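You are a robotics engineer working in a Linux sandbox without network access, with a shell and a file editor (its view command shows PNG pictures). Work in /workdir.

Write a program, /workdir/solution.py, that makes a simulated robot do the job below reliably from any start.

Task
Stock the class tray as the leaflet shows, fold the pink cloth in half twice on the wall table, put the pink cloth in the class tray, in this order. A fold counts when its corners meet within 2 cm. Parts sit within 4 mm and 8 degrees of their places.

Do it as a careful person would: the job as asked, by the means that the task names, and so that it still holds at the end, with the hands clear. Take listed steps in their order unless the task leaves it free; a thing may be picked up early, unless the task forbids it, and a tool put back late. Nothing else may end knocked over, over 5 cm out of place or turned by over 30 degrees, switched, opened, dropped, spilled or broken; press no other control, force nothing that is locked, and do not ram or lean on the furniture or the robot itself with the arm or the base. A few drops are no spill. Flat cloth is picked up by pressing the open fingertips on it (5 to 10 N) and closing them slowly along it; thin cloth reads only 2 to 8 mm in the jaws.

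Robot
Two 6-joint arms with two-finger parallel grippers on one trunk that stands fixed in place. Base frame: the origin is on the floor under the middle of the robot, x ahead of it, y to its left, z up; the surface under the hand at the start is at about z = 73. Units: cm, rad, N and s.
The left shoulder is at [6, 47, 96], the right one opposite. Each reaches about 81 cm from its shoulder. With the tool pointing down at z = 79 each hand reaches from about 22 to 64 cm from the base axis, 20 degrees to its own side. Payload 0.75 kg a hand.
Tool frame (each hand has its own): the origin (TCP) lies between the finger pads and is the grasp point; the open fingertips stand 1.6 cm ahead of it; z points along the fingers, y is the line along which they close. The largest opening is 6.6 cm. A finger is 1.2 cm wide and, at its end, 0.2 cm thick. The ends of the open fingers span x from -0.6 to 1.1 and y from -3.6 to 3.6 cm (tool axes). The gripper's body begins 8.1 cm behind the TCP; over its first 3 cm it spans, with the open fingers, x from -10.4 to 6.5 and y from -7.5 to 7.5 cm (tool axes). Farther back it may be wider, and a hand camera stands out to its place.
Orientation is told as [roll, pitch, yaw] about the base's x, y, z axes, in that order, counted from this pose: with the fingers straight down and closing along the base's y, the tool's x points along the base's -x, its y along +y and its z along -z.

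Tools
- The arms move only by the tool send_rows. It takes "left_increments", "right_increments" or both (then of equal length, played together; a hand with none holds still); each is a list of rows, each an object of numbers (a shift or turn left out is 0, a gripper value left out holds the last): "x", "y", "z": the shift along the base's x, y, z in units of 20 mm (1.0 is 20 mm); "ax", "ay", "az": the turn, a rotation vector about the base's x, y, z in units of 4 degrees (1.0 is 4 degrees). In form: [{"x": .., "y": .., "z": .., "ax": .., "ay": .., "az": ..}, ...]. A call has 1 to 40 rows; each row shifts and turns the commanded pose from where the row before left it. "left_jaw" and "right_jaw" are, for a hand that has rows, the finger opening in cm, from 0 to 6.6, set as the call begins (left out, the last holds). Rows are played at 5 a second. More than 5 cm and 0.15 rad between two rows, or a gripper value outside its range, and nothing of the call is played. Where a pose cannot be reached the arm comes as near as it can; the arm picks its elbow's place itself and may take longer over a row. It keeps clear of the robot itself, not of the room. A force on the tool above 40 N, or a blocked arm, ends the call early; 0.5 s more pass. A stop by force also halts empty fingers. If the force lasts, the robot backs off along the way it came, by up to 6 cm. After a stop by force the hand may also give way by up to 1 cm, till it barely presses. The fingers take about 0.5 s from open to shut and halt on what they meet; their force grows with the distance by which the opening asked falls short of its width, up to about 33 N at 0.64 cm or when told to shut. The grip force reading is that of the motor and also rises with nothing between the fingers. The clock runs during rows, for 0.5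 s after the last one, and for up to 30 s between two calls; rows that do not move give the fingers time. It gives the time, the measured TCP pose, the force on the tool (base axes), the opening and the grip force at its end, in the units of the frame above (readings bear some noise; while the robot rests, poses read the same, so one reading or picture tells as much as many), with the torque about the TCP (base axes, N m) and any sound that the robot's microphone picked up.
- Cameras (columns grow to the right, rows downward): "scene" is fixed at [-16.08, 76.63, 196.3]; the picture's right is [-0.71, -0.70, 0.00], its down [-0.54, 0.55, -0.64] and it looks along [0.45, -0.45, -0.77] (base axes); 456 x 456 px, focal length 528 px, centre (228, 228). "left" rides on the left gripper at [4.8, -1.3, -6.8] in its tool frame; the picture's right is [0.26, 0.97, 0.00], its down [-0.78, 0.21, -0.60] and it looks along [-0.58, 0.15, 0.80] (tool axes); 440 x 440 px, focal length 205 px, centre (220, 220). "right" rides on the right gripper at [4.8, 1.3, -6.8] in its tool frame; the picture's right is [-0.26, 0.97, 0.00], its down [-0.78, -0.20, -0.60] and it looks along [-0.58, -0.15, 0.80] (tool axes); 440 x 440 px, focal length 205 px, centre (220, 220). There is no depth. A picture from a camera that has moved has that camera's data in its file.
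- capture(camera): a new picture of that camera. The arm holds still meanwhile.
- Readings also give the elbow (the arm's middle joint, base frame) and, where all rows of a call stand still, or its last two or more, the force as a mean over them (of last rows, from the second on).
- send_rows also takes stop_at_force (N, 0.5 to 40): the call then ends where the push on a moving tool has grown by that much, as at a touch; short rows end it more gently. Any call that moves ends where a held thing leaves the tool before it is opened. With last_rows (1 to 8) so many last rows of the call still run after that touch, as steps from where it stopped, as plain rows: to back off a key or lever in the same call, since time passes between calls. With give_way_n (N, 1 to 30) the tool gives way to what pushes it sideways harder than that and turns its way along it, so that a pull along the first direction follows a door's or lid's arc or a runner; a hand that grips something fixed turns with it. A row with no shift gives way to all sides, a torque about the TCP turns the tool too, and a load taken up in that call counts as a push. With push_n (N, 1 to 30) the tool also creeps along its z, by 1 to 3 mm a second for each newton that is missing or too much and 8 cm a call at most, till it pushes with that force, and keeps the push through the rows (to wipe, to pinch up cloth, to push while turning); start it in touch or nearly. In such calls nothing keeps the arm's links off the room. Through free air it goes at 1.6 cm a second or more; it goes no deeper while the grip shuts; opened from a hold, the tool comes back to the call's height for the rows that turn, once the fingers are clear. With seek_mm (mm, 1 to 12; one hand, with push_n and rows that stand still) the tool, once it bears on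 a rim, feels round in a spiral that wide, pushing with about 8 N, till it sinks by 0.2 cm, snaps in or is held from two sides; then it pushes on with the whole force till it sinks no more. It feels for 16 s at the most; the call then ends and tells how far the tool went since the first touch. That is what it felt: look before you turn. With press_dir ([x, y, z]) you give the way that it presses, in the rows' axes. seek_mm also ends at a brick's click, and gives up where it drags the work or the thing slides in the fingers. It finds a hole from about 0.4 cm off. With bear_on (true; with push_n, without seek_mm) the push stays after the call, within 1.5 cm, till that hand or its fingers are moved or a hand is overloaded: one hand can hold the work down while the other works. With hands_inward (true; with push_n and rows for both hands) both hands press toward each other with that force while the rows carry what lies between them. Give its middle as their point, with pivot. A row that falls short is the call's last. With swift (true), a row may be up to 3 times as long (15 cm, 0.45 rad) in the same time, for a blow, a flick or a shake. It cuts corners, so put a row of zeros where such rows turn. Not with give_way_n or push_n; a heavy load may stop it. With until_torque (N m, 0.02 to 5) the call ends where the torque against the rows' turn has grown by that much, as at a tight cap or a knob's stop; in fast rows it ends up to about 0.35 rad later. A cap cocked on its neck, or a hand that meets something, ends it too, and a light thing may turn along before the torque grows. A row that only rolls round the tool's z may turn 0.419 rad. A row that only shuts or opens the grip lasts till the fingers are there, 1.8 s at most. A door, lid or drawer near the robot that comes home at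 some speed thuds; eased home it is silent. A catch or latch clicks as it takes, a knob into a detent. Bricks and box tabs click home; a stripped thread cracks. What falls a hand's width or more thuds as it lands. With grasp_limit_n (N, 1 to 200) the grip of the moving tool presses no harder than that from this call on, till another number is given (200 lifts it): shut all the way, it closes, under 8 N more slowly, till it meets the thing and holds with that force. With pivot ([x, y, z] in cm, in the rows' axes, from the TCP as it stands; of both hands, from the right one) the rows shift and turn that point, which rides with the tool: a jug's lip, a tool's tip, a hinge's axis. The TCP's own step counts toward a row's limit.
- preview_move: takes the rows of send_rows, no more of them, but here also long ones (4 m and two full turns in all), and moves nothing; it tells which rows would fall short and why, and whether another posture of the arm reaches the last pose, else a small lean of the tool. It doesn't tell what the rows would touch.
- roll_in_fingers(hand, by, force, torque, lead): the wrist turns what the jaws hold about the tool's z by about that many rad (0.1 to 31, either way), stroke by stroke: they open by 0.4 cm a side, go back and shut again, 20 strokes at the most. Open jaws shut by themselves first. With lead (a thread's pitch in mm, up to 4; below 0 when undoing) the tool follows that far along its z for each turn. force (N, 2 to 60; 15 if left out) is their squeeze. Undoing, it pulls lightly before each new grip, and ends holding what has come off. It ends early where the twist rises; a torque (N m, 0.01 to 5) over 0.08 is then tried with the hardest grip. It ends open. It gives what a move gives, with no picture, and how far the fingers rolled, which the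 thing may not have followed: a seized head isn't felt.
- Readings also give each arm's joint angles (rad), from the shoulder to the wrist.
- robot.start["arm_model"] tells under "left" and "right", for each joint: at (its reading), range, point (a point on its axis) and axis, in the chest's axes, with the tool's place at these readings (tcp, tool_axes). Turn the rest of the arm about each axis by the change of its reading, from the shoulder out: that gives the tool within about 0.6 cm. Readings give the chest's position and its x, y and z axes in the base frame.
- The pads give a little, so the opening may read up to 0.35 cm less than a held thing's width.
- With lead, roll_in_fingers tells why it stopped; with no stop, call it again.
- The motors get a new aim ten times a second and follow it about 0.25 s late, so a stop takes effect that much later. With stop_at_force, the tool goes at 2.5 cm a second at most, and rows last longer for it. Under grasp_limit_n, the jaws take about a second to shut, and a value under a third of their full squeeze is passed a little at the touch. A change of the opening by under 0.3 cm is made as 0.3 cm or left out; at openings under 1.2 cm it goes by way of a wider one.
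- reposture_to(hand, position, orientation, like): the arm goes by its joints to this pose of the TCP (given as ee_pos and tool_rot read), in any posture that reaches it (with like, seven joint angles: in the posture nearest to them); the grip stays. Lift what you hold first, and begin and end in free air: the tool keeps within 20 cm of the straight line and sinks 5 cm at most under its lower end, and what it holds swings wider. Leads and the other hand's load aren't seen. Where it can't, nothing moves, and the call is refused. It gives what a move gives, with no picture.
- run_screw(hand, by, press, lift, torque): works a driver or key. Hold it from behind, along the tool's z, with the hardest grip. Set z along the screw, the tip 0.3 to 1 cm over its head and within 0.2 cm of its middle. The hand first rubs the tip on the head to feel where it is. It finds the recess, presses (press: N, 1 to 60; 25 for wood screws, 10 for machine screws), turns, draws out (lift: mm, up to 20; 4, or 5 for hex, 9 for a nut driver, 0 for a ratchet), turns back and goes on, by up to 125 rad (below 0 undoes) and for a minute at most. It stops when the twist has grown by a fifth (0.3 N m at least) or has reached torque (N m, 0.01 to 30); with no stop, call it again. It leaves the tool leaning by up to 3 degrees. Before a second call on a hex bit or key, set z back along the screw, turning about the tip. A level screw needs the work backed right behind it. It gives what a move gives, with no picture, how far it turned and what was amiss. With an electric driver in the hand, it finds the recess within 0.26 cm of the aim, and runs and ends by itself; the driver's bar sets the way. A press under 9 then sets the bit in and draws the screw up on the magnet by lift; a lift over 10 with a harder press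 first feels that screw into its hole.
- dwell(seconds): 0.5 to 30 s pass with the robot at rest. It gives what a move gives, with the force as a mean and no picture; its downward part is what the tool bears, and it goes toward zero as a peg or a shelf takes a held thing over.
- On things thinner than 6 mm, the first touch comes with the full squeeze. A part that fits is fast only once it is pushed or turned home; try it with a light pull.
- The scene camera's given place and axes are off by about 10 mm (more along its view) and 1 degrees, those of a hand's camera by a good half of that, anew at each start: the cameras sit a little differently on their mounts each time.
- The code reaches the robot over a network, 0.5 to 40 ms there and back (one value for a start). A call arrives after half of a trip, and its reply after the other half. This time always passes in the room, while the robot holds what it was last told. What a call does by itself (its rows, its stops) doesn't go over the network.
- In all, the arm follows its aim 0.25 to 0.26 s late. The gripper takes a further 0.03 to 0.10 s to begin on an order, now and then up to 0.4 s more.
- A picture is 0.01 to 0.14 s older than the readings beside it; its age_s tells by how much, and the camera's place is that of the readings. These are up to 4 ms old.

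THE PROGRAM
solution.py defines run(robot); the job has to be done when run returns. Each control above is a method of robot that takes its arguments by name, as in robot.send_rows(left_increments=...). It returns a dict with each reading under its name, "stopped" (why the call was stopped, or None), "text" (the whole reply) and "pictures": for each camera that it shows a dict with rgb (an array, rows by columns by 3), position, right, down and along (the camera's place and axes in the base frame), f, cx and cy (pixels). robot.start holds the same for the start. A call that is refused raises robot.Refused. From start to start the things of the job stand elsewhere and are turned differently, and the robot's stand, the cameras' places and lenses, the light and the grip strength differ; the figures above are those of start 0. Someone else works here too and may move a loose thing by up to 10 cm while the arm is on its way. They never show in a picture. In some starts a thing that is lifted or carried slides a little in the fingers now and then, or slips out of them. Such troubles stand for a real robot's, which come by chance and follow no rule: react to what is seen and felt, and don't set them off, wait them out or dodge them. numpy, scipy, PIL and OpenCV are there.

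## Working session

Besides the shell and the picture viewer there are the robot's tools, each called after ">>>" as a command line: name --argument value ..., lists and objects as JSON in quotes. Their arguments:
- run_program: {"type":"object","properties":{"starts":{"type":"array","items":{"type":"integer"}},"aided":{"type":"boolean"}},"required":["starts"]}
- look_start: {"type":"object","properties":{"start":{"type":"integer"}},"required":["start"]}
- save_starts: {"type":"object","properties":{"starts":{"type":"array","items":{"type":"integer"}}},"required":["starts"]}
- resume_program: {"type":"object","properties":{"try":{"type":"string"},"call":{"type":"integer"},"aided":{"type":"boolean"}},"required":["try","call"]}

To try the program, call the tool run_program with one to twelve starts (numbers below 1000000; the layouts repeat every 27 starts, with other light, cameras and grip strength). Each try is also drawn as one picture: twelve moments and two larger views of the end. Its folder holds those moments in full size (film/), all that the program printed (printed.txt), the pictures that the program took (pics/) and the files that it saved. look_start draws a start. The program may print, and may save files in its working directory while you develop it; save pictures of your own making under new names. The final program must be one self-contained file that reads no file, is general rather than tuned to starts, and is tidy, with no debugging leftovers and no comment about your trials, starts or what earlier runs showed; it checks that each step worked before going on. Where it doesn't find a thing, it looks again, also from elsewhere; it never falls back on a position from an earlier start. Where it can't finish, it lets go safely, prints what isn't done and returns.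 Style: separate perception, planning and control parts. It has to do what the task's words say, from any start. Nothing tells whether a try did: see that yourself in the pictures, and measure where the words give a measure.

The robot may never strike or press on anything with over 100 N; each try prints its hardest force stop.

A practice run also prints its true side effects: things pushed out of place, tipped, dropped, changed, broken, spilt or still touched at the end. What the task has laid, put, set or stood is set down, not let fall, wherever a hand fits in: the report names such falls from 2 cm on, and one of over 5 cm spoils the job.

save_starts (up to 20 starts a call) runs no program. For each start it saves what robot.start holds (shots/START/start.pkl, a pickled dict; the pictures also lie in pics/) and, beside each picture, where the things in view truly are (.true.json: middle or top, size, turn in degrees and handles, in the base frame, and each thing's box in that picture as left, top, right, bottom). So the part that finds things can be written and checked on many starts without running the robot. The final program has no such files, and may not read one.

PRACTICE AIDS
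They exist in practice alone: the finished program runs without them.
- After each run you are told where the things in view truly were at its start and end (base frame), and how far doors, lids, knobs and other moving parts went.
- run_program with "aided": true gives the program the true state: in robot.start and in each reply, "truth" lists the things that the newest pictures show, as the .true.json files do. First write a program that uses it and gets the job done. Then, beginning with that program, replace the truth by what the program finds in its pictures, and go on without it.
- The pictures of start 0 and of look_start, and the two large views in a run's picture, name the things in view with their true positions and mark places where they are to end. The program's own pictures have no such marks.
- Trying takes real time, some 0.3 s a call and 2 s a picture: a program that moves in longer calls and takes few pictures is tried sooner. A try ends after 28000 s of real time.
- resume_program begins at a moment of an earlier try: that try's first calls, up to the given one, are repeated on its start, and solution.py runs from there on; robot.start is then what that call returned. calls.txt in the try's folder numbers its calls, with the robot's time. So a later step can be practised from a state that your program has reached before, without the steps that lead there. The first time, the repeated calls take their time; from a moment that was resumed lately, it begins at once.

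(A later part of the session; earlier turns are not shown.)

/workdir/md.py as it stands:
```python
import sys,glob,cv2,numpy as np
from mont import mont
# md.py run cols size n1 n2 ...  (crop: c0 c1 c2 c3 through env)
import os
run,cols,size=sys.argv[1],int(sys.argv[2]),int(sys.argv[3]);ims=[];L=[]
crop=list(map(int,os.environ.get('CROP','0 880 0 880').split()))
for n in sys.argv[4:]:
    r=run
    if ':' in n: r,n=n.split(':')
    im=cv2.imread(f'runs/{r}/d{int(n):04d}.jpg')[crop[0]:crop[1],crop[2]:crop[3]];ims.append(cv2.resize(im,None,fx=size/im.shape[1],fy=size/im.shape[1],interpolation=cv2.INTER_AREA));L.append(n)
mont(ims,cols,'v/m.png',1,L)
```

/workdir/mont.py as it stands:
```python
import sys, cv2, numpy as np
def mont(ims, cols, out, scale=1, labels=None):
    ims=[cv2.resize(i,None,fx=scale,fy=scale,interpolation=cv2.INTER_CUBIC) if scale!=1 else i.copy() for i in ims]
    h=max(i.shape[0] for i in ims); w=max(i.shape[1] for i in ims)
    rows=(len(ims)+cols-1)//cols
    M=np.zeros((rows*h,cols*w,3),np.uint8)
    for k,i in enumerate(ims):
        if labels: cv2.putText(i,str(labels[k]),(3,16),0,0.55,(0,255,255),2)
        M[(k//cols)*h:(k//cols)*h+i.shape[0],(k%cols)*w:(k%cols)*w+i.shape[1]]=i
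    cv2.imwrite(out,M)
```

```bash
cd /workdir; cat src/q_stock.py; grep -n "DONE cream" -A70 runs/103_start460/out.txt | cut -c1-170
```

```text
# ======================================================================================
# The job: stocking the tray
# ======================================================================================

DIP_JOINTS = [WAIST, SHOULDER, WRIST]
SEARCH_PATTERN = [(0, 0), (0, 0), (-0.15, 0), (0.15, 0), (0, 0.15), (0, -0.15), (0, 0), (-0.25, 0), (0.25, 0)]


class Stocker:
    """Brings the parts to the tray; the left hand sets each down for the right one in the middle of the table."""

    def __init__(self, station):
        self.station, self.room = station, station.room
        self.left, self.right = station.arms
        self.last_seen = None

    def stock(self, part):
        self.last_seen, troubles = None, []
        for _ in range(14):
            if part.colour not in self.room.parts:
                self.station.look_for(part, self.last_seen)
            try:
                if self.advance(self.room.parts[part.colour]):
                    return
            except Trouble as trouble:
                say('TROUBLE', G['r'].n, part, trouble)  #D
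                troubles.append(str(trouble))
                self.room.parts.pop(part.colour, None)
                self.station.let_go()
                if len(troubles) > 5:
                    break
        raise Trouble(troubles[-1] if troubles else f"the {part} could not be stood up")

    def advance(self, part):
        """Take the part one step nearer to its place; true once it sits there."""
        room, self.last_seen = self.room, part.centre
        if room.is_seated(part):
            room.stocked.append(room.parts.pop(part.colour))
            return True
        if part.upright and not part.upside_down:
            grasp = plan_closely(plan_carry, self.right.kinematics, room, part, [(0, room.seated(part))], release_heights(part))
            if grasp.pose:
                held = self.pick(self.right, part, grasp)
                return held is not None and self.insert(held)
        if not (self.shift(part, self.relay(part)) or self.clear_way_to(part)):
            raise Trouble(f"no hand can get at the {part}")
        return False

    def shift(self, part, goals):
        """Go to bring a part to one of the goals; false if no hand can."""
        grasps = {arm: plan_closely(plan_carry, arm.kinematics, self.room, part, goals) for arm in self.station.arms}
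        arm, grasp = min(grasps.items(), key=lambda choice: choice[1].cost)
        if grasp.pose and self.pick(arm, part, grasp):
            self.put_down(arm, goals)
        return grasp.pose is not None

    def clear_way_to(self, part):
        """Set the nearest neighbour aside on the board."""
        gaps = {other: norm(other.centre - part.centre) for other in self.room.parts.values() if other is not part}
        for other in sorted(gaps, key=gaps.get) if self.room.board else ():
            if gaps[other] < 14 and self.shift(other, relay_goals(other, spare_spot(self.room, other))):
                return True
        return False

    def relay(self, part):
        """Spools catch in cloth, so they go beside it; tubes and pots go on it, where they cannot roll."""
        if part.kind is SPOOL:
            return relay_goals(part, bare_spot(self.room)[0])
        return relay_goals(part, relay_spot(self.room, [arm.kinematics.shoulder for arm in self.station.arms], part))

    def sight(self, arm, part, radius):
        view = arm.look()
        seen = refit_part(part, view, radius)
        dbg(arm, 'sight', seen or part)  #D
        if seen is None:
            raise Trouble(f"the {part} is not where it was")
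        seen = with_cap_found(seen, [view])
        say('    cap', part.cap, seen.cap, 'flipped' * bool(seen.axis @ part.axis < 0))  #D
        return seen if seen.upright else self.room.settled(seen, view.camera.p)

    def changed(self, part, seen, shift):
        """Note a part anew if it is seen to be otherwise than the grasp was planned for."""
        if norm(seen.centre - part.centre) < shift and seen.axis @ part.axis > 0.95 and seen.upside_down == part.upside_down:
            return False
        self.room.parts[part.colour] = seen
        return True

    def pick(self, arm, part, grasp):
        """Take a part and lift it a little; gives it in the tool's frame, or None if the grasp needs new thought."""
        say('pick', arm.side, part, part.centre, part.axis, desc(grasp))  #D
        self.station.travel(arm, grasp.pose.shifted(-5 * grasp.pose.R[:, 2]), jaw=6.6)
        seen = self.sight(arm, part, 3.0)
        if self.changed(part, seen, 1.2):
            return None
        pose = grasp.pose.shifted(seen.centre - part.centre)
        arm.move(raised(pose), pose.shifted(3.0 * UP), step=2.0, jaw=grasp.opening)
        seen = self.sight(arm, seen, 1.5)
        if self.changed(part, seen, 2.7):
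            return None
        pose = grasp.pose.turned(np.cross(part.axis, seen.axis) * (not part.upright), part.centre).shifted(seen.centre - part.centre)
        arm.move(pose.shifted(0.15 * UP), step=1.2)
        for _ in range(2):
            if norm(arm.pose(PAD) - pose(PAD)) > 0.18:
                arm.nudge(PAD, pose(PAD))
        say('  at', arm.pose.p - pose.p)  #D
        arm.jaws(0.0, 6, grasp_limit_n=7)
        arm.jaws(0.0, grasp_limit_n=200)
        say('  width', arm.width, arm.reply[arm.side + '_gripper_force'], arm.pose.p - pose.p)  #D
        held = seen.moved(arm.pose.inverse())
        if not (self.holds(arm, part) and arm.move(arm.pose.shifted(2 * UP), step=1.0)):
            raise Trouble(f"the fingers did not get hold of the {part}")
        arm.load = replace(held, centre=held.centre * [1, 0, 1], axis=unit(held.axis * [1, 0, 1]))
        del self.room.parts[part.colour]
        return arm.load

    @staticmethod
    def holds(arm, part):
        return abs(arm.width - 2 * part.kind.radius + 0.2) < 0.45

    def carry(self, arm, pose):
        try:
            self.station.travel(arm, pose, arm.load)
        finally:
            self.last_seen = arm.pose.p

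    def feel(self, arm, screens=()):
        """Look at the held part, except where things may hide it; gives the view."""
        if not self.holds(arm, arm.load):
            raise Trouble(f"the {arm.load} slipped out of the fingers")
        view = arm.look()
        found = refit_held(arm.load, view.without(screens))
        dbg(arm, 'held', found.moved(view.tool), norm(found.centre - arm.load.centre), found.centre)  #D
        if found.fit > 0.35:
            arm.load = found
        return view

    def put_down(self, arm, goals):
        """Set the held part down without pressing on it."""
        for _ in range(3):
            release = plan_closely(plan_release, arm.kinematics, self.room, arm.load, goals)
            if release.pose is None:
                raise Trouble(f"the {arm.load} cannot be set down as it is held")
            goal = arm.load.moved(release.pose)
            self.carry(arm, release.pose)
            arm.move(release.pose.shifted(2.5 * UP), step=2.0)
            self.feel(arm)
            pose = min(holding_poses(arm.load, goal, 5), key=lambda pose: pose.gap(release.pose)[1])
            if pose.gap(release.pose)[1] < 0.15:
                break
        arm.move(pose.shifted(0.9 * UP), step=1.0)
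        middle = arm.load.centre
        for _ in range(3):
            above = (arm.pose(middle) - goal.centre)[2]
            if above > 0.35:
                arm.nudge(middle, arm.pose(middle) - (above - 0.2) * UP)
        say('  down', arm.pose.p - pose.p, arm.force)  #D
        self.room.parts[goal.colour] = replace(goal, centre=arm.pose(middle) - (arm.pose(middle) - goal.centre) * UP)
        self.station.release(arm, release.opening)

    def refit_tray(self, view, stock, reaches):
        """False if the tray is not where it was."""
        tray = fit_tray(self.room.tray, stock, view.without(self.room.parts.values()), reaches)
        if tray.fit > 0.4:
            self.room.tray = tray
        dbgtray(self.right, tray)  #D
        return tray.fit > 0.4

    def survey(self, reaches=(10, 6, 4, 3, 2, 2), screens=()):
        """Look at the part in the right hand and at the tray behind it."""
        view = self.feel(self.right, screens)
        return self.refit_tray(view.without([self.right.load.moved(view.tool)]), self.room.stocked, reaches)

    def insert(self, part):
        """Bring the held part into its place; true if it is seen to sit there."""
        arm, room = self.right, self.room
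        for aside in SEARCH_PATTERN:
            release = self.hover(part)
            if release.pose is None:
                break
            if self.line_up(aside) and self.dip():
                self.lower(part.place[2] + max((release.pose(arm.load.foot) - room.seated(part).foot)[2], 0.25))
                self.station.release(arm, release.opening)
                return self.check_seat(part)
        self.put_down(arm, self.relay(room.seated(part)))
        return False

    def foot_miss(self):
        """Where the held part's foot is, from the middle of its mouth, in the tray's axes."""
        return self.room.tray.pose.local(self.right.pose(self.right.load.foot)) - mouth_of(self.right.load)

    def lean(self):
        return norm(np.cross(self.right.pose.R @ self.right.load.axis, self.room.tray.pose.R[:, 2]))

    def hover(self, part):
        """Hold the part upright just above its mouth, in a way that will let the fingers go; gives that release."""
        arm, room, height = self.right, self.room, 0.9
        for _ in range(8):
            release = plan_closely(plan_release, arm.kinematics, room, arm.load, [(0, room.seated(part))], release_heights(part), arm.pose)
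            miss = self.foot_miss()
            say('  hover', part, miss, 'lean', degrees(self.lean()), desc(release))  #D
            if release.pose is None:
                break
            turn = arm.pose.gap(release.pose)[1]
            if norm(miss[:2]) < 0.8 and 0.4 < miss[2] < 1.6 and self.lean() < 0.045 and turn < 0.2:
                return release
            if miss[2] < 0.4 and norm(miss[:2]) < 3:
                arm.move(arm.pose.shifted((1.4 - miss[2]) * UP), step=1.0)
            if norm(miss[:2]) > 3 or turn > 0.3:
                self.carry(arm, release.pose)
                if not self.survey((20, 14, 10, 8, 6, 4, 3, 2, 2)):
                    self.station.look_for_tray(arm.load)
            else:
                pose = release.pose.shifted(room.tray.pose(mouth_of(part) + height * UP) - release.pose(arm.load.foot))
                arm.move(pose.shifted(0.8 * UP), pose, step=1.5)
                self.survey()
                height += np.clip(0.9 - self.foot_miss()[2], -0.3, 0.7)
        return Move()

    def line_up(self, aside):
        """Shift the part until a turn of the shoulder alone would lead its foot into the mouth."""
        arm = self.right
        for _ in range(4):
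            for attempt in range(4):
                if self.foot_miss()[2] < 0.15 or self.lean() > 0.075:
                    return False
                turns = arm.turns_to(arm.load.foot, self.room.tray.pose(mouth_of(arm.load) + [*aside, 0]), DIP_JOINTS)
                turns[SHOULDER] = 0.0
                off = norm(arm.kinematics.forward(arm.q + arm.offsets + turns)(arm.load.foot) - arm.pose(arm.load.foot))
                say('    off', off)  #D
                if off < (0.06 if attempt else 0.1):
                    break
                arm.turn(turns)
            if attempt == 0:
                break
            self.survey()
        return True

    def dip(self):
        """Lower the lined-up part; true if its foot is seen to have entered the mouth."""
        arm, part, tray = self.right, self.right.load, self.room.tray.pose
        slant = arm.turns_to(part.foot, tray(mouth_of(part) - 0.4 * UP), DIP_JOINTS) * np.eye(6)[SHOULDER]
        onward = arm.turns_to(part.foot, arm.pose(part.foot) - 0.55 * UP, DIP_JOINTS)
        arm.turn(slant / 3, slant * 2 / 3, slant, slant, slant + onward, free=False)
        say('  dipped', self.foot_miss(), arm.force)  #D
        if self.foot_miss()[2] > 0.15 or -0.6 < self.foot_miss()[2] < -0.2:
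            arm.turn(onward, 1.5 * onward, free=False)
        cup = replace(part, centre=tray(mouth_of(part) + (0.2 - part.kind.half) * UP), axis=tray.R[:, 2])
        self.survey(screens=[] if part.kind is SPOOL else [cup])
        miss = self.foot_miss()
        say('  PECK', part.kind.name, miss, 'IN' if miss[2] < -0.4 and norm(miss[:2]) < 0.55 else 'blocked', arm.force)  #D
        return miss[2] < -0.4 and norm(miss[:2]) < 0.55

    def lower(self, level):
        """Slide the part down its hole or peg until its foot is at this level of the tray."""
        arm, tray = self.right, self.room.tray.pose
        now = arm.load.moved(arm.pose)
        start = arm.pose.turned(np.cross(now.axis, tray.R[:, 2]), now.foot).shifted(tray(np.r_[now.place[:2], level]) - now.foot)
        for _ in range(6):
            height = tray.local(arm.pose(arm.load.foot))[2]
            if height < level + 0.25:
                return
            arm.move(start.shifted(max(height - 2.0 - level, 0) * tray.R[:, 2]), step=0.7)
            say('  lower', tray.local(arm.pose(arm.load.foot)) - [*arm.load.place[:2], level], arm.force)  #D
            if tray.local(arm.pose(arm.load.foot))[2] > height - 0.1:
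                return

    def check_seat(self, part):
        room, view = self.room, self.right.look()
        G['part'] = room.seated(part); G['t'] = None  #D
        self.refit_tray(view.without([room.seated(part)]), room.stocked, (12, 8, 6, 4, 3, 2, 2))
        seen = fit_part(room.seated(part), [view], [8, 8, 8, 40, 40, 40], (4, 3, 2, 2))
        dbg(self.right, 'seated', seen, room.tray.pose.local(seen.foot) - part.place, part_quality(seen, [view]));dbgtray(self.right, room.tray)  #D
        if part_quality(seen, [view]) < 0.15 or not room.is_seated(seen):
            raise Trouble(f"the {part} did not go home")
        room.stocked.append(part)
        return True


684:DONE cream tube 735 891.00
685-TROUBLE 735 pink tube no hand can get at the pink tube
686-  searched pink tube [37.9  16.23 73.34] [37.3  15.69 73.73]
687-pick left pink tube [37.3  15.69 73.73] [-0.05  1.   -0.  ] cost 2.5 lean 40 az -87 open 3.8
688-  749 sight [37.54 15.95 73.64] fit 0.41 t-e [ 6.06 11.75  0.56] 83
689-    cap 0.13 1.50 
690-  751 sight [37.64 15.87 73.81] fit 0.46 t-e [ 5.96 11.83  0.39] 83
691-    cap 1.50 3.43 
692-  at [-0.04  0.15 -0.  ]
693-  width 0.00 25.30 [-0.11  0.24 -0.05]
694-TROUBLE 755 pink tube the fingers did not get hold of the pink tube
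695-  searched pink tube [37.3  15.69 73.73] [37.26 15.76 73.77]
696-pick left pink tube [37.26 15.76 73.77] [-0.05  1.   -0.01] cost 2.9 lean 30 az -87 open 3.8
697-  769 sight [37.5  15.87 73.78] fit 0.47 t-e [ 6.1  11.83  0.42] 83
698-    cap 4.00 3.55 
699-  771 sight [37.59 15.56 73.75] fit 0.44 t-e [ 6.01 12.14  0.45] 83
700-    cap 3.55 4.00 
701-  at [0.02 0.1  0.12]
702-  width 0.00 25.60 [-0.09  0.24  0.05]
703-TROUBLE 774 pink tube the fingers did not get hold of the pink tube
704-  searched pink tube [37.26 15.76 73.77] [37.41 15.74 73.44]
705-pick left pink tube [37.41 15.74 73.44] [ 0.08 -1.    0.01] cost 2.7 lean 29 az 95 open 3.8
706-  786 sight [37.44 15.45 73.39] fit 0.45 t-e [ 6.16 12.25  0.81] 83
707-    cap 1.86 1.66 
708-  788 sight [37.41 15.53 73.31] fit 0.42 t-e [ 6.19 12.17  0.89] 83
709-    cap 1.66 3.28 
710-  at [ 0.04 -0.14 -0.02]
711-  width 0.00 5.10 [-0.05 -0.19 -0.03]
712-TROUBLE 792 pink tube the fingers did not get hold of the pink tube
713-  searched pink tube [37.41 15.74 73.44] [37.3  15.74 73.74]
714-pick left pink tube [37.3  15.74 73.74] [-0.05  1.   -0.01] cost 2.9 lean 30 az -87 open 3.8
715-  804 sight [37.54 15.89 73.82] fit 0.48 t-e [ 6.06 11.81  0.38] 83
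716-    cap 4.00 3.41 
717-  806 sight [37.61 15.58 73.8 ] fit 0.44 t-e [ 5.99 12.12  0.4 ] 83
718-    cap 3.41 1.70 
719-  at [-0.02  0.09  0.12]
720-  width 0.00 6.40 [-0.05  0.21  0.06]
721-TROUBLE 809 pink tube the fingers did not get hold of the pink tube
722-  searched pink tube [37.3  15.74 73.74] [37.3  15.72 73.75]
723-pick left pink tube [37.3  15.72 73.75] [-0.06  1.   -0.  ] cost 2.5 lean 40 az -87 open 3.8
724-  821 sight [37.57 16.03 73.72] fit 0.42 t-e [ 6.03 11.67  0.48] 83
725-    cap 2.22 3.35 
726-  823 sight [37.65 15.93 73.82] fit 0.46 t-e [ 5.95 11.77  0.38] 83
727-    cap 3.35 1.72 
728-  at [-0.04  0.17  0.03]
729-  width 0.00 24.30 [-0.08  0.34 -0.1 ]
730-TROUBLE 826 pink tube the fingers did not get hold of the pink tube
731-FAILED Traceback (most recent call last):
732-  File "solution.py", line 2560, in run
733-    work(station, to_do)
734-    ~~~~^^^^^^^^^^^^^^^^
735-  File "solution.py", line 2544, in work
736-    stocker.stock(part)
737-    ~~~~~~~~~~~~~^^^^^^
738-  File "solution.py", line 2017, in stock
739-    raise Trouble(troubles[-1] if troubles else f"the {part} could not be stood up")
740-<run_path>.Trouble: the fingers did not get hold of the pink tube
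741-
742-end 830 1025.30 1345.81 55.62
```

```bash
cd /workdir; cat src/d_parts.py; head -12 runs/103_start460/out.txt | cut -c1-200; grep -n "brown" -A6 runs/103_start3021/out.txt | head -50 | cut -c1-170
```

```text
# ======================================================================================
# Perception: spools, tubes and pots
# ======================================================================================

@dataclass(frozen=True)
class Kind:
    """A round thing: sections (radius, from, to) along its axis, and circles drawn on its faces."""
    name: str
    sections: tuple
    circles: tuple = ()

    @property
    def radius(self):
        return self.sections[-1][0]

    @property
    def half(self):
        return self.sections[-1][2]


SPOOL = Kind("spool", ((2.28, -0.9, 0.9),), (1.105, 0.47))
TUBE = Kind("tube", ((0.77, -3.4, 2.0), (0.873, 2.0, 3.4)))
POT = Kind("pot", ((1.23, -2.1, 0.85), (1.33, 0.85, 2.1)))


@dataclass(eq=False)
class Part:
    """`tone` is brightness against the table, redness and blueness; `place` is the foot's in the tray.

    `cap` sums up what the pictures say for the axis pointing to the cap rather than away from it.
    """
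    colour: str
    kind: Kind
    tone: tuple
    place: tuple
    centre: np.ndarray = None
    axis: np.ndarray = None
    fit: float = 0.0
    cap: float = 0.0

    def __str__(self):
        return f"{self.colour} {self.kind.name}"

    @property
    def foot(self):
        return self.centre - self.kind.half * self.axis

    @property
    def upright(self):
        return self.axis[2] > 0.8

    @property
    def upside_down(self):
        return self.upright and self.cap < -2.5

    def solids(self):
        return [Cylinder(self.centre, self.axis, *section) for section in self.kind.sections]

    def hull(self, margin=0.0):
        rim = (self.kind.radius + margin) * circle(12)[:, :2] @ across(self.axis)
        return np.vstack([self.centre + rim + end * (self.kind.half + margin) * self.axis for end in (-1, 0, 1)])

    def moved(self, pose):
        return replace(self, centre=pose(self.centre), axis=pose.R @ self.axis)


def leaflet_parts():
    """The parts in the leaflet's order; places are (toward the rack, left, up) from the tray's middle."""
    return [Part("purple", POT, (-0.15, 0.44, 0.73), (14.03, 2.19, 0.5)),
            Part("brown", POT, (-0.5, 0.35, -0.26), (14.03, -2.19, 0.5)),
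            Part("green", SPOOL, (-0.45, -0.64, -0.46), (13.54, 7.8, 0.5)),
            Part("white", SPOOL, (0.45, 0.02, 0.02), (13.54, -7.8, 0.5)),
            Part("red", SPOOL, (-0.45, 1.09, 0.13), (13.54, 7.8, 2.3)),
            Part("yellow", SPOOL, (0.0, 0.17, -1.18), (13.54, -7.8, 2.3)),
            Part("grey", SPOOL, (0.05, 0.0, 0.07), (13.54, 7.8, 4.1)),
            Part("black", TUBE, (-1.0, 0.0, 0.07), (8.26, 6.9, 0.5)),
            Part("orange", TUBE, (-0.1, 0.53, -0.75), (8.26, 2.3, 0.5)),
            Part("cream", TUBE, (0.4, 0.05, -0.13), (8.26, -2.3, 0.5)),
            Part("pink", TUBE, (0.3, 0.46, 0.26), (8.26, -6.9, 0.5))]


def tones(rgb):
    logs = np.log(rgb + np.float32(6))
    return np.stack([logs.mean(-1), *chroma(rgb)], -1)


class TopView:
    """Views merged on one level as if seen from above; only what lies on that level comes out sharp."""

    CELL = 0.2

    def __init__(self, views, low, high, z):
        xs, ys = (np.arange(a, b, self.CELL) for a, b in zip(low[:2], high[:2]))
        self.points = np.stack([*np.meshgrid(xs, ys, indexing="ij"), np.full((len(xs), len(ys)), z)], -1)
        layers = []
        for view in views:
            pixels, distance = view.project(self.points), norm(self.points - view.camera.p, axis=2)
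            seen = view.sees(pixels) & (distance < 55) & (view.camera.p[2] - z > 0.35 * distance)
            layers.append(np.where(seen[..., None], tones(view.sample(pixels)), np.float32(np.inf)))
        layers = np.array(layers)
        self.count = np.isfinite(layers[..., 0]).sum(0)
        rough = self.median(layers)
        for layer in layers:
            seen = np.isfinite(layer[..., 0])
            if seen.sum() > 100:
                layer[..., 0] -= np.median(layer[seen, 0] - rough[seen, 0])
        self.tones = self.median(layers)
        self.tones[..., 0] -= np.median(self.tones[self.count > 0, 0]) if self.count.any() else 0

    def median(self, layers):
        ordered, count = np.sort(layers, 0), np.maximum(self.count, 1)[None, ..., None]
        both = np.take_along_axis(ordered, (count - 1) // 2, 0) + np.take_along_axis(ordered, count // 2, 0)
        return np.where(self.count[..., None] > 0, both[0] / 2, np.float32(0))

    def around(self, offsets):
        """The tones at these offsets from every cell."""
        rows, columns = self.count.shape
        padded = np.pad(self.tones, ((25, 25), (25, 25), (0, 0)), "edge")
        return np.array([padded[i:i + rows, j:j + columns] for i, j in np.round(offsets[:, :2] / self.CELL).astype(int) + 25])

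    def patches(self, inner, outer):
        """How much each cell looks like the middle of an even patch that stands out, and the patch's tone."""
        inside, weights = self.around(inner), np.float32([1, 1.5, 1.5])
        tone = inside.mean(0)
        uneven = (abs(inside - tone) @ weights).mean(0)
        contrast = np.sqrt(np.minimum(abs(self.around(outer) - tone) @ weights, 0.8)).mean(0)
        return np.where(self.count > 0, contrast - 0.8 * np.sqrt(uneven), -9), tone


def part_outline(part, eye):
    """Edge points seen from the eye: tangents, directions out of the part, and how they move if its body swells."""
    axis, sides = part.axis, across(part.axis)
    height = (eye - part.centre) @ axis
    away = eye - part.centre - height * axis
    spokes = circle(24)[:, :2] @ sides
    edges = []
    for radius, low, high in part.kind.sections:
        clear = radius < part.kind.radius
        for level, facing in ((low, -1), (high, 1)):
            if abs(level) == part.kind.half:
                open_face = (height - level) * facing > 0
                rim = spokes if open_face else spokes[spokes @ away > 1.2 * radius]
                outward = rim if open_face else np.tile(facing * axis, (len(rim), 1))
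                edges += [(part.centre + level * axis + r * rim, np.cross(axis, rim), outward, clear * rim)
                          for r in (radius, *part.kind.circles[:2 * int(open_face)])]
        if norm(away) > 1.5 * radius:
            levels = np.arange(low + 0.25, high - 0.1, 0.35)[:, None] * axis
            for turn in np.array([1, -1]) * acos(radius / norm(away)):
                side = np.tile(rot(axis * turn) @ unit(away), (len(levels), 1))
                edges.append((part.centre + levels + radius * side, np.tile(axis, (len(levels), 1)), side, clear * side))
    return [np.vstack(column) for column in zip(*edges)]


def part_edges(part, swell, view, reach):
    """How far each edge point is from the nearest edge in the picture, and how it moves with the part."""
    points, tangents, outward, swelling = part_outline(part, view.camera.p)
    points = points + swell * swelling
    pixels, normals = view.normals(points, tangents, outward)
    seen = view.sees(pixels)
    if seen.sum() < 8:
        return np.zeros((0, 7)), np.zeros(0), np.zeros(0)
    points, pixels, normals, swelling = points[seen], pixels[seen], normals[seen], swelling[seen]
    profiles = view.profiles(pixels, normals, reach)
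    steepness = norm(rises(profiles), axis=2) / (profiles.mean((1, 2))[:, None] + 30)
    misses, strength = peaks(steepness, reach)
    slopes = view.slopes(points, normals)
    return (np.c_[slopes, np.cross(points - part.centre, slopes), (slopes * swelling).sum(1)], misses,
            np.clip((strength - 0.03) / 0.08, 0, 1))


def fit_part(part, views, stiffness, reaches=(4, 3, 2, 2)):
    """The part moved onto its edges; `stiffness` holds it back in x, y, z and in turning about them.

    The clear body of a tube or pot looks thinner or thicker with the light, so its width is fitted too.
    """
    start, total = part, np.zeros(7)
    for reach in reaches:
        slopes, misses, weights = (np.concatenate(c) for c in zip(*[part_edges(part, total[6], v, reach) for v in views]))
        if len(misses) < 12:
            return replace(start, fit=0.0)
        step = robust_step(slopes, misses, weights / len(views), reach / 4, [*stiffness, 12 * reach], -total)
        total += step
        part = replace(start, centre=start.centre + total[:3], axis=rot(total[3:6]) @ start.axis)
    return replace(part, fit=np.mean(weights * np.exp(-0.5 * ((misses - slopes @ step) / 0.8) ** 2)))


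def freedom(part):
    """How stiffly a resting part is held to its guess while it is fitted."""
    if not part.upright:
        return [0.5, 0.5, 3, 20, 20, 1]
    return [0.5, 0.5, 3] + [10 if part.kind is SPOOL else 60] * 3


def likeness(tone, part, shade=0.0, spread=0.25):
    """How like the part's a tone is, from 0 to 1; strong colours may come out paler or deeper."""
    hue = np.array(part.tone[1:])
    miss = tone[..., 1:] - hue
    along = miss @ unit(hue)
    squares = (np.maximum((miss ** 2).sum(-1) - along ** 2, 0) / (0.05 + 0.05 * norm(hue)) ** 2
               + (along / (0.05 + 0.2 * norm(hue))) ** 2 + ((tone[..., 0] - part.tone[0] + shade) / spread) ** 2)
    return np.exp(-squares / 8)


def surface_likeness(part, views):
    """How well the surfaces that face the cameras have the part's colour."""
    kind, values = part.kind, []
    for view in views:
        toward = unit(view.camera.p - part.centre)
        facing = toward @ part.axis
        face = part.centre + np.sign(facing) * kind.half * part.axis
        spokes = circle(8)[:, :2] @ across(part.axis)
        side = (part.centre + 0.9 * kind.radius * unit(toward - facing * part.axis)
                + np.linspace(-0.8, 0.8, 8)[:, None] * kind.half * part.axis)
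        level, spread = tones(np.median(view.rgb[::8, ::8][view.free[::8, ::8] > 0], 0))[0], 0.45
        if kind is SPOOL and abs(facing) > 0.4:
            level, spread = np.median(tones(view.sample(view.project(face + 0.85 * spokes)))[:, 0]) - 0.45, 0.12
        for points, shade, shown in ((face + (1.7 if kind is SPOOL else 0.45 * kind.radius) * spokes, 0, abs(facing) > 0.4),
                                     (side, 0.3, abs(facing) < (0.4 if kind is SPOOL else 0.8))):
            pixels = view.project(points)
            if shown:
                values += list(likeness(tones(view.sample(pixels)) - [level, 0, 0], part, shade, spread)[view.sees(pixels)])
    return np.mean(values) if values else 0.0


def likely_places(views, kind, low, high, floors, lying=True):
    """Maps of how well a part of this kind fits, standing and lying: (top view, axis, scores, tones)."""
    radius, maps = kind.radius, []
    for floor in floors:
        top = TopView(views, low, high, floor + 2 * kind.half)
        if kind is SPOOL:
            scores, tone = top.patches(1.7 * circle(12), (radius + 0.5) * circle(16))
            label = top.around(0.85 * circle(8))[..., 0]
            scores += np.clip(label.mean(0) - 2 * label.std(0) - top.tones[..., 0], -0.2, 0.3)
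            tone[..., 0] -= label.mean(0) - 0.45
        else:
            scores, tone = top.patches(np.vstack([(radius - 0.4) * circle(8), np.zeros(3)]), (radius + 0.4) * circle(12))
        maps.append((top.points - kind.half * UP, UP, scores, tone))
    if lying and kind is not SPOOL:
        top = TopView(views, low, high, np.mean(floors) + radius)
        spine = np.linspace(-1, 1, 5) * (kind.half - 0.6)
        inner = np.array([(s, t * (radius - 0.5), 0) for s in spine for t in (-1, 1)])
        outer = np.array([(s, t * (radius + 0.6), 0) for s in spine[::2] for t in (-1, 1)]
                         + [(s * (kind.half + 0.8), t * 0.4, 0) for s in (-1, 1) for t in (-1, 1)])
        for angle in np.arange(12) * pi / 12:
            maps.append((top.points, heading(angle), *top.patches(inner @ rot_z(angle).T, outer @ rot_z(angle).T)))
    return maps


def guesses(part, maps, count=2):
    """The most likely standing and the most likely lying poses of a part."""
    found = {True: [], False: []}
    for points, axis, scores, tone in maps:
        lying = axis[2] < 0.5
        scores = scores * likeness(tone, part, 0.2 * lying, 0.15 if part.kind is SPOOL else 0.3)
        cells = np.argwhere((scores == cv2.dilate(scores, np.ones((9, 9)))) & (scores > 0.05))
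        found[lying] += [replace(part, centre=points[i, j], axis=axis, fit=scores[i, j]) for i, j in cells]
    chosen = []
    for group in found.values():
        kept = []
        for guess in sorted(group, key=lambda g: -g.fit):
            if len(kept) < count and all(norm(guess.centre - other.centre) > 1.5 for other in kept):
                kept.append(guess)
        chosen += kept
    return chosen


def nearest_views(views, point, count=6):
    seeing = [view for view in views if view.sees(view.project(point + circle(4))).sum() > 2]
    return sorted(seeing, key=lambda view: norm(view.camera.p - point))[:count]


def part_quality(part, views):
    return part.fit * surface_likeness(part, views)


def find_part(part, maps, views):
    """The pose of a part that the views bear out best, or None."""
    best, best_score = None, 0.35
    for guess in guesses(part, maps):
        near = nearest_views(views, guess.centre)
        if near:
            reach = max(4, round(0.4 * near[0].f / norm(near[0].camera.p - guess.centre)))
            found = fit_part(guess, near, freedom(guess), (reach, 4, 3, 2, 2))
            score = 0.5 * guess.fit + part_quality(found, near)
            if score > best_score:
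                best, best_score = found, score
    return best if best is None or best.upright else with_cap_found(best, nearest_views(views, best.centre, 3))


def refit_part(part, view, radius):
    """A part that should lie within the radius of where it is thought to be, fitted anew in one view."""
    floor = part.centre[2] - (part.kind.half if part.upright else part.kind.radius)
    maps = [m for m in likely_places([view], part.kind, part.centre - radius, part.centre + radius, [floor], not part.upright)
            if m[1] @ part.axis > 0.95 or m[1] @ part.axis < -0.95]
    starts = [part] + [replace(part, centre=guess.centre) for guess in guesses(part, maps)]
    scale = view.f / norm(view.camera.p - part.centre)
    reaches = [max(2, round(reach * scale)) for reach in (0.5, 0.35, 0.25, 0.15, 0, 0)]
    fits = [fit_part(start, [view], freedom(part), reaches) for start in starts]
    fits = [fit for fit in fits if fit.fit > 0.35 and abs(fit.centre[2] - part.centre[2]) < 0.8]
    best = max(fits, key=lambda fit: part_quality(fit, [view]), default=None)
    return best if best and part_quality(best, [view]) > 0.2 else None


def refit_held(held, view):
    """A part between the fingers, fitted anew; both are in the tool's frame. It may have slid or turned."""
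    inner = copy(view)
    inner.camera = view.tool.inverse() @ view.camera
    best = fit_part(held, [inner], [5, 5, 5, 60, 60, 60], (3, 2, 2))
    if best.fit < max(0.55, held.fit - 0.12):
        starts = [held.moved(Pose([0, 0, 0]).turned([0, turn, 0], PAD).shifted(slide * held.axis))
                  for turn in (-0.3, -0.15, 0, 0.15, 0.3) for slide in (0, -0.5, -1.0)]
        slid = max((fit_part(start, [inner], [1.5, 5, 1.5, 40, 10, 40], (6, 4, 3, 2, 2)) for start in starts),
                   key=lambda part: part.fit)
        if slid.fit > best.fit + 0.1:
            return slid
    return best


def cap_signs(part, view, way):
    """How much one end looks like the cap: a line runs round the part, beyond which it is wider. NaN if it is hidden."""
    (radius, _, neck), axis = part.kind.sections[0], part.axis
    away = view.camera.p - part.centre
    away -= (away @ axis) * axis
    levels = part.centre + way * (neck + np.linspace(-1.2, 1.2, 49))[:, None] * axis
    pixels = view.project(levels[:, None] + [radius * rot(axis * turn) @ unit(away) for turn in np.linspace(-0.9, 0.9, 11)])
    if view.sees(pixels).mean() < 0.9 or norm(away) < 0.6 * norm(view.camera.p - part.centre):
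        return np.nan
    blur = max(0.8 / norm(np.diff(pixels, axis=0), axis=2).mean(), 1.0)
    bends = blur ** 2 * gaussian_filter1d(np.log(view.sample(pixels).mean(2) + 10), blur, axis=0, order=2)
    line, widths = abs(np.median(bends[13:-13], 1)).max(), 0.0
    for turn in np.array([1, -1]) * acos(radius / norm(away)):
        side = rot(axis * turn) @ unit(away)
        points = levels + (radius + 0.05) * side
        edge, normals = view.normals(points, axis, side)
        scales = view.slopes(points, normals) @ side
        reach = max(2, round(0.25 * scales.mean()))
        widths += peaks(norm(rises(view.profiles(edge, normals, reach)), axis=2), reach)[0] / scales
    return np.log(np.clip(line, 0.003, 0.012)) + np.clip(10 * (np.median(widths[32:42]) - np.median(widths[:14])), 0, 2)


def with_cap_found(part, views):
    """The part with what these views add about its cap; a lying one is turned end for end if they speak for that."""
    if part.kind is SPOOL:
        return part
    cap = np.clip(part.cap + np.nansum([cap_signs(part, view, 1) - cap_signs(part, view, -1) for view in views]), -4, 4)
    if cap < 0 and not part.upright:
        return fit_part(replace(part, axis=-part.axis, cap=-cap), views, freedom(part), (3, 2, 2))
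    return replace(part, cap=cap)


  cloth [ 38.58 -13.48  66.35 -11.73  64.64  20.61  36.87  19.82] 36.9 19.6 73.1 | 38.5 -13.7 73.1 | 66.3 -11.8 73.4 | 64.8 20.3 73.1 spread 43.0
room 56 [ 32.2 -44.8  73. ] 0.87 11 [ 0.24  0.43 -0.34 -1.69  0.57  0.22] [ 0.71  0.19 -0.36 -1.42 -0.29 -5.02]
strip [35.35 -8.   73.  ] 6.10 36.9 19.6 73.1 | 38.5 -13.7 73.1 | 66.3 -11.8 73.4 | 64.8 20.3 73.1 spread 43.0
pick left purple pot [74.34 48.85 74.9 ] [-0.01  0.    1.  ] cost 2.2 lean 40 az 10 open 4.8
  58 sight [74.49 48.96 74.7 ] fit 0.92 t-e [ 0.01 -0.56  0.4 ] 0
    cap 0.00 1.62 
  60 sight [74.42 48.97 74.68] fit 0.81 t-e [ 0.08 -0.57  0.42] 0
    cap 1.62 3.17 
  at [-0.04 -0.03  0.16]
  width 2.52 32.40 [-0.05  0.03  0.07]
  67 held [41.51  0.55 77.45] fit 0.95 0.15 [0.69 0.04 1.67] t-e [-0.11  0.05  0.15] 2
  down [-0.31 -0.25  0.29] [ 8.  -5.5 -2.1]
55:pick left brown pot [73.65 49.92 74.96] [-0. -0.  1.] cost 8.5 lean 50 az -10 open 4.8
56-  128 sight [73.65 49.92 74.96] fit 0.73 t-e [-0.35  0.78  0.14] 0
57:TROUBLE 128 brown pot the brown pot is not where it was
58:  searched brown pot [73.65 49.92 74.96] [73.64 49.9  74.95]
59:pick left brown pot [73.64 49.9  74.95] [-0. -0.  1.] cost 8.8 lean 50 az -10 open 4.8
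60-  140 sight [73.64 49.9  74.95] fit 0.78 t-e [-0.34  0.8   0.15] 0
61:TROUBLE 140 brown pot the brown pot is not where it was
62:  searched brown pot [73.64 49.9  74.95] [73.61 49.86 74.98]
63:pick left brown pot [73.61 49.86 74.98] [-0.01  0.    1.  ] cost 8.6 lean 45 az -10 open 4.8
64-  150 sight [73.51 49.86 75.16] fit 0.51 t-e [-0.21  0.84 -0.06] 0
65-    cap 0.00 -1.39 
66-  152 sight [73.51 49.86 75.16] fit 0.51 t-e [-0.21  0.84 -0.06] 0
67:TROUBLE 152 brown pot the brown pot is not where it was
68:  searched brown pot [73.61 49.86 74.98] [73.55 49.86 75.07]
69:pick left brown pot [73.55 49.86 75.07] [-0.01  0.    1.  ] cost 7.5 lean 45 az -10 open 4.8
70-  164 sight [73.55 49.86 75.07] fit 0.73 t-e [-0.25  0.84  0.03] 0
71:TROUBLE 164 brown pot the brown pot is not where it was
72:  searched brown pot [73.55 49.86 75.07] [73.62 49.88 75.11]
73:pick left brown pot [73.62 49.88 75.11] [-0.01  0.    1.  ] cost 8.8 lean 45 az -10 open 4.8
74-  174 sight [73.62 49.88 75.11] fit 0.80 t-e [-0.32  0.82 -0.01] 0
75:TROUBLE 174 brown pot the brown pot is not where it was
76:  searched brown pot [73.62 49.88 75.11] [73.61 49.88 75.12]
77:pick left brown pot [73.61 49.88 75.12] [-0.  0.  1.] cost 8.8 lean 45 az -10 open 4.8
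78-  184 sight [73.61 49.88 75.12] fit 0.77 t-e [-0.31  0.82 -0.02] 0
79:TROUBLE 184 brown pot the brown pot is not where it was
80-FAILED Traceback (most recent call last):
81-  File "solution.py", line 2560, in run
82-    work(station, to_do)
83-    ~~~~^^^^^^^^^^^^^^^^
84-  File "solution.py", line 2544, in work
85-    stocker.stock(part)
--
89:<run_path>.Trouble: the brown pot is not where it was
90-
91-end 184 221.30 357.75 13.25
```

```bash
cd /workdir; ls runs/103_start3021 | grep "^d0" | tail -22 | tr '\n' ' '; python md.py x 3 520 103_start3021:150 103_start3021:152 103_start3021:164 103_start3021:184 103_start460:749 103_start460:751
```

```text
d0140.jpg d0142.jpg d0144.jpg d0146.jpg d0148.jpg d0150.jpg d0152.jpg d0156.jpg d0158.jpg d0160.jpg d0162.jpg d0164.jpg d0166.jpg d0168.jpg d0170.jpg d0172.jpg d0174.jpg d0176.jpg d0178.jpg d0180.jpg d0182.jpg d0184.jpg 
```

View /workdir/v/m.png

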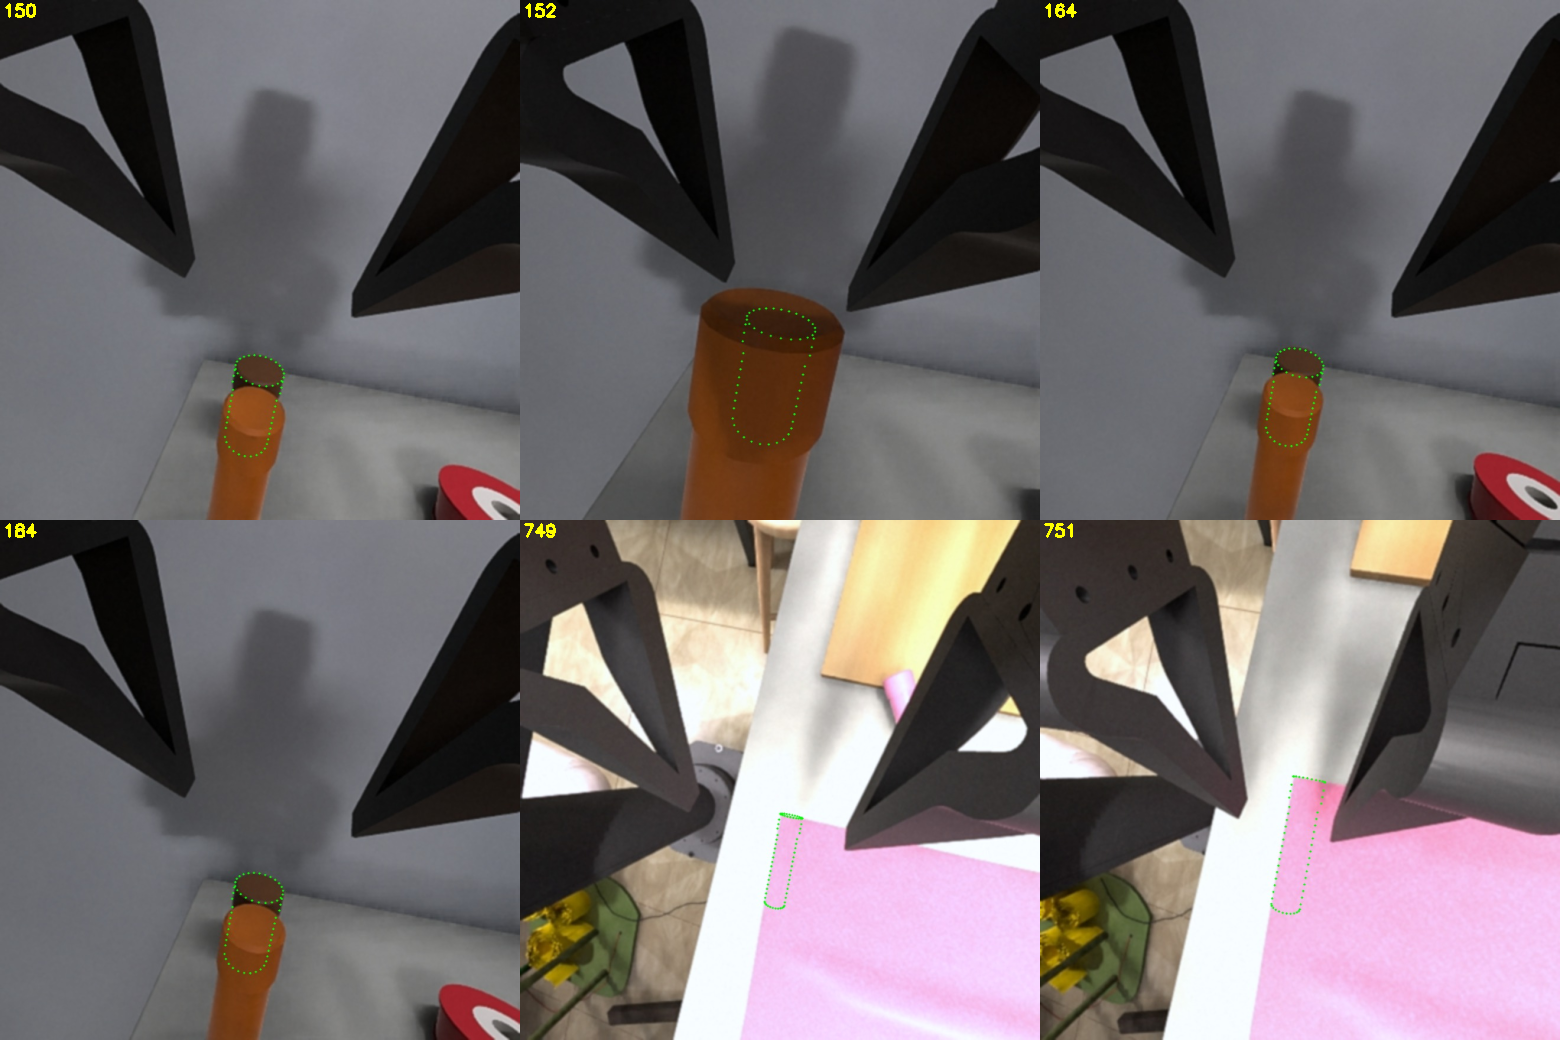

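```bash
cd /workdir; cp -r src src_bak_103; grep -A40 "missing" runs/103_start3013/out.txt | grep "^P\|missing\|stowed\|corner\|TROUBLE\|free end" | cut -c1-200; cat src/e_room.py | sed -n 1,400p | grep -n "class Room" -A75; grep -n "def distances" -A8 src/*.py; grep -n "def spare_spot" -A14 src/h_plan.py; grep -n "def relay_goals" -A16 src/h_plan.py
```

```text
  missing 0.20
  missing -0.05
P 638 under 30.4 -0.3 0.1 | -2.2 -1.0 4.0 | -0.9 -1.4 1.3 | 29.8 -0.2 0.1 spread 32.8 5.96 tip [ 0.16 -4.61  2.64] miss [ 0.07  0.   -0.05]
P 643 shut 30.4 -0.3 0.1 | -2.9 -0.2 3.0 | -2.8 -0.2 2.2 | 29.7 -0.2 0.1 spread 33.4 0.21 tip [-0.04 -2.67  0.99]
  647 free end [52.61 15.09] T 52.2 15.8 73.1 | 45.6 12.7 84.8 | 44.8 11.6 84.9 | 51.7 15.9 73.1 spread 14.5
  650 corner [52.65 15.32  0.6   0.32 52.34  3.34  0.03  0.32] T 52.2 15.9 73.2 | 50.7 14.3 77.0 | 50.7 13.1 77.8 | 51.6 16.0 73.1 spread 5.6
  653 corner [52.65 15.58  0.08  0.38 52.42  3.47  0.02  0.38] T 52.2 16.2 73.2 | 51.3 14.5 77.1 | 51.2 13.3 77.9 | 51.7 16.1 73.1 spread 5.6
  656 corner [52.59 15.94 -0.06  0.45 52.59  3.74  0.03  0.45] T 52.1 16.6 73.2 | 51.3 14.7 77.2 | 51.3 13.6 77.9 | 51.6 16.4 73.1 spread 5.6
P 658 closed -0.6 1.1 0.1 | -1.2 -0.8 4.3 | -1.2 -2.0 5.0 | -1.1 0.9 -0.0 spread 5.8 0.21 tip [-2.64 -3.9   2.63]
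P 668 done -0.5 1.1 0.1 | 0.5 -0.4 0.1 | 0.5 -0.9 0.7 | -1.1 0.9 -0.0 spread 2.5 1.49 tip [-2.17  0.46 12.5 ]
P 678 under 16.0 8.5 0.1 | 17.2 7.0 0.1 | 17.1 6.5 0.7 | 15.5 8.4 -0.0 spread 2.6 6.59 tip [4.14 0.99 2.5 ]
P 685 spine 16.3 8.6 0.1 | 17.5 7.0 0.1 | 17.2 6.6 0.5 | 15.7 8.4 -0.0 spread 2.4 0.27 tip [2.97 0.78 1.78]
P 688 stow 1.8 19.8 2.1 | 0.5 20.3 1.7 | 0.3 18.8 2.8 | 2.2 20.5 2.8 spread 2.5 0.25 tip [-1.42 19.01 18.3 ]
P 690 stow 5.4 10.0 0.7 | 4.0 10.4 0.7 | 4.2 9.2 0.6 | 5.6 9.5 0.7 spread 1.8 0.27 tip [ 0.85 -6.18  1.58]
stowed [-12.59  -8.57   1.89  -7.68   0.86   9.61 -14.4    8.4 ] 53.6 -21.2 73.7 | 52.2 -20.8 73.7 | 52.4 -22.0 73.6 | 53.8 -21.7 73.7 spread 1.8
src/h_plan.py:74:def distances(solids, points):
src/h_plan.py-75-    low, high = points.min(0), points.max(0)
src/h_plan.py-76-    near = [s for s in solids if norm(s.centre - np.clip(s.centre, low, high)) < s.size + 3]
src/h_plan.py-77-    return np.min([s.distance(points) for s in near] + [np.full(len(points), 9.0)], 0)
src/h_plan.py-78-
src/h_plan.py-79-
src/h_plan.py-80-def clearance(pose, opening, obstacles, floors=()):
src/h_plan.py-81-    """The room round the hand, less an allowance that grows with the distance from the fingertips."""
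src/h_plan.py-82-    local = hand_points(opening)
217:def spare_spot(room, part):
218-    """The freest spot on the near part of the board, for a part that is in the way."""
219-    points = room.board.pose(grid(np.arange(-12, 13), np.arange(-6, 7), [BOARD_TOP]))
220-    points = points[points[:, 0] < room.board.pose.p[0]]
221-    return points[np.argmax(distances(room.obstacles(part), points + UP))]
222-
223-
224-def relay_spot(room, shoulders, part):
225-    """A smooth, free spot on the cloth that both hands reach."""
226-    points, creases = room.spots
227-    span = np.max([norm((points - shoulder)[:, :2], axis=1) for shoulder in shoulders], 0)
228-    room_round = distances(room.obstacles(part), points + UP)
229-    return points[np.argmin(span + 500 * creases + 3 * np.maximum(7 - room_round, 0))]
230-
231-
240:def relay_goals(part, spot):
241-    """Standing on the spot, or else lying there, best with the cap toward the robot; what stands on its cap has to lie down."""
242-    goals = [] if part.upside_down else [(0.0, replace(part, centre=spot + part.kind.half * UP, axis=UP))]
243-    if part.upside_down or not part.upright:
244-        goals += [(10 + 2 * turn ** 2, replace(part, centre=spot + part.kind.radius * UP, axis=heading(pi + turn)))
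245-                  for turn in np.radians(np.arange(-180, 180, 20))]
246-    return goals
247-
248-
249-def looks_round(kinematics, room, point):
250-    """Poses from which the hand's camera sees the surroundings of a point from several sides."""
251-    away, poses = (point - kinematics.shoulder) * [1, 1, 0], []
252-    for short, aside in ((5, -8), (5, 8), (15, 5), (15, -5)):
253-        azimuth = bearing(away) + aside / norm(away)
254-        for span in np.clip(norm(away) - short, 28, 60) - np.arange(0, 20, 3):
255-            lean = radians(np.interp(span, (50, 60), (-12, 15)))
256-            pose = Pose(kinematics.shoulder + span * heading(azimuth) - 4 * UP, tool_axes(azimuth, lean))
```

```bash
cd /workdir; grep -n "class Room" -A58 src/h_plan.py
```

```text
28:class Room:
29-    """All that is known of the table and of what stands on it."""
30-
31-    def __init__(self, low, high, board, leaflet):
32-        self.low, self.high, self.board, self.leaflet = low, high, board, leaflet
33-        self.tray = self.cloth = self.spots = None
34-        self.parts, self.stocked = {}, []
35-
36-    def seated(self, part):
37-        return replace(part, centre=self.tray.pose(part.place + part.kind.half * UP), axis=self.tray.pose.R[:, 2])
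38-
39-    def is_seated(self, part):
40-        miss = self.tray.pose.local(part.foot) - part.place
41-        return norm(miss[:2]) < 0.45 and abs(miss[2]) < 0.55 and part.axis[2] > 0.985
42-
43-    def things(self, skip=None):
44-        loose = [part for part in self.parts.values() if skip is None or part.colour != skip.colour]
45-        return loose + [self.seated(part) for part in self.stocked]
46-
47-    def floors(self):
48-        table = Box(Pose([0, 0, 0]), self.low - 5 * UP, self.high)
49-        return [table] + [thing.solids()[0] for thing in (self.board, self.tray) if thing]
50-
51-    def fixtures(self):
52-        """The wall, the robot's own deck and the leaflet."""
53-        origin = Pose([0, 0, 0])
54-        solids = [Box(origin, (self.high[0] - 0.3, -99, 0), (120, 99, 200)), Box(origin, (-30, -40, 0), (17, 40, 83))]
55-        return solids + ([self.leaflet] if self.leaflet else [])
56-
57-    def settled(self, part, eye):
58-        """A lying part, slid along the line of sight until it about rests on what is below it."""
59-        gap, ray = distances(self.floors(), part.centre[None])[0] - part.kind.radius, part.centre - eye
60-        return replace(part, centre=part.centre - (gap - np.clip(gap, -0.45, 0.25)) * ray / ray[2])
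61-
62-    def trimmed(self, margin):
63-        """The same room with less of a margin beside the leaflet."""
64-        room, box = copy(self), self.leaflet
65-        if box:
66-            room.leaflet = Box(box.pose, [0, margin, 0] - box.half, box.half - [0, margin, 0])
67-        return room
68-
69-    def obstacles(self, skip=None):
70-        solids = self.fixtures() + [solid for thing in (self.board, self.tray) if thing for solid in thing.solids()[1:]]
71-        return solids + [solid for part in self.things(skip) for solid in part.solids()]
72-
73-
74-def distances(solids, points):
75-    low, high = points.min(0), points.max(0)
76-    near = [s for s in solids if norm(s.centre - np.clip(s.centre, low, high)) < s.size + 3]
77-    return np.min([s.distance(points) for s in near] + [np.full(len(points), 9.0)], 0)
78-
79-
80-def clearance(pose, opening, obstacles, floors=()):
81-    """The room round the hand, less an allowance that grows with the distance from the fingertips."""
82-    local = hand_points(opening)
83-    points, allowance = pose(local), 0.06 * (1.6 - local[:, 2])
84-    room = (distances(obstacles, points) - allowance).min()
85-    return -1.0 if floors and (distances(floors, points) - allowance).min() < 0 else room
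86-
```

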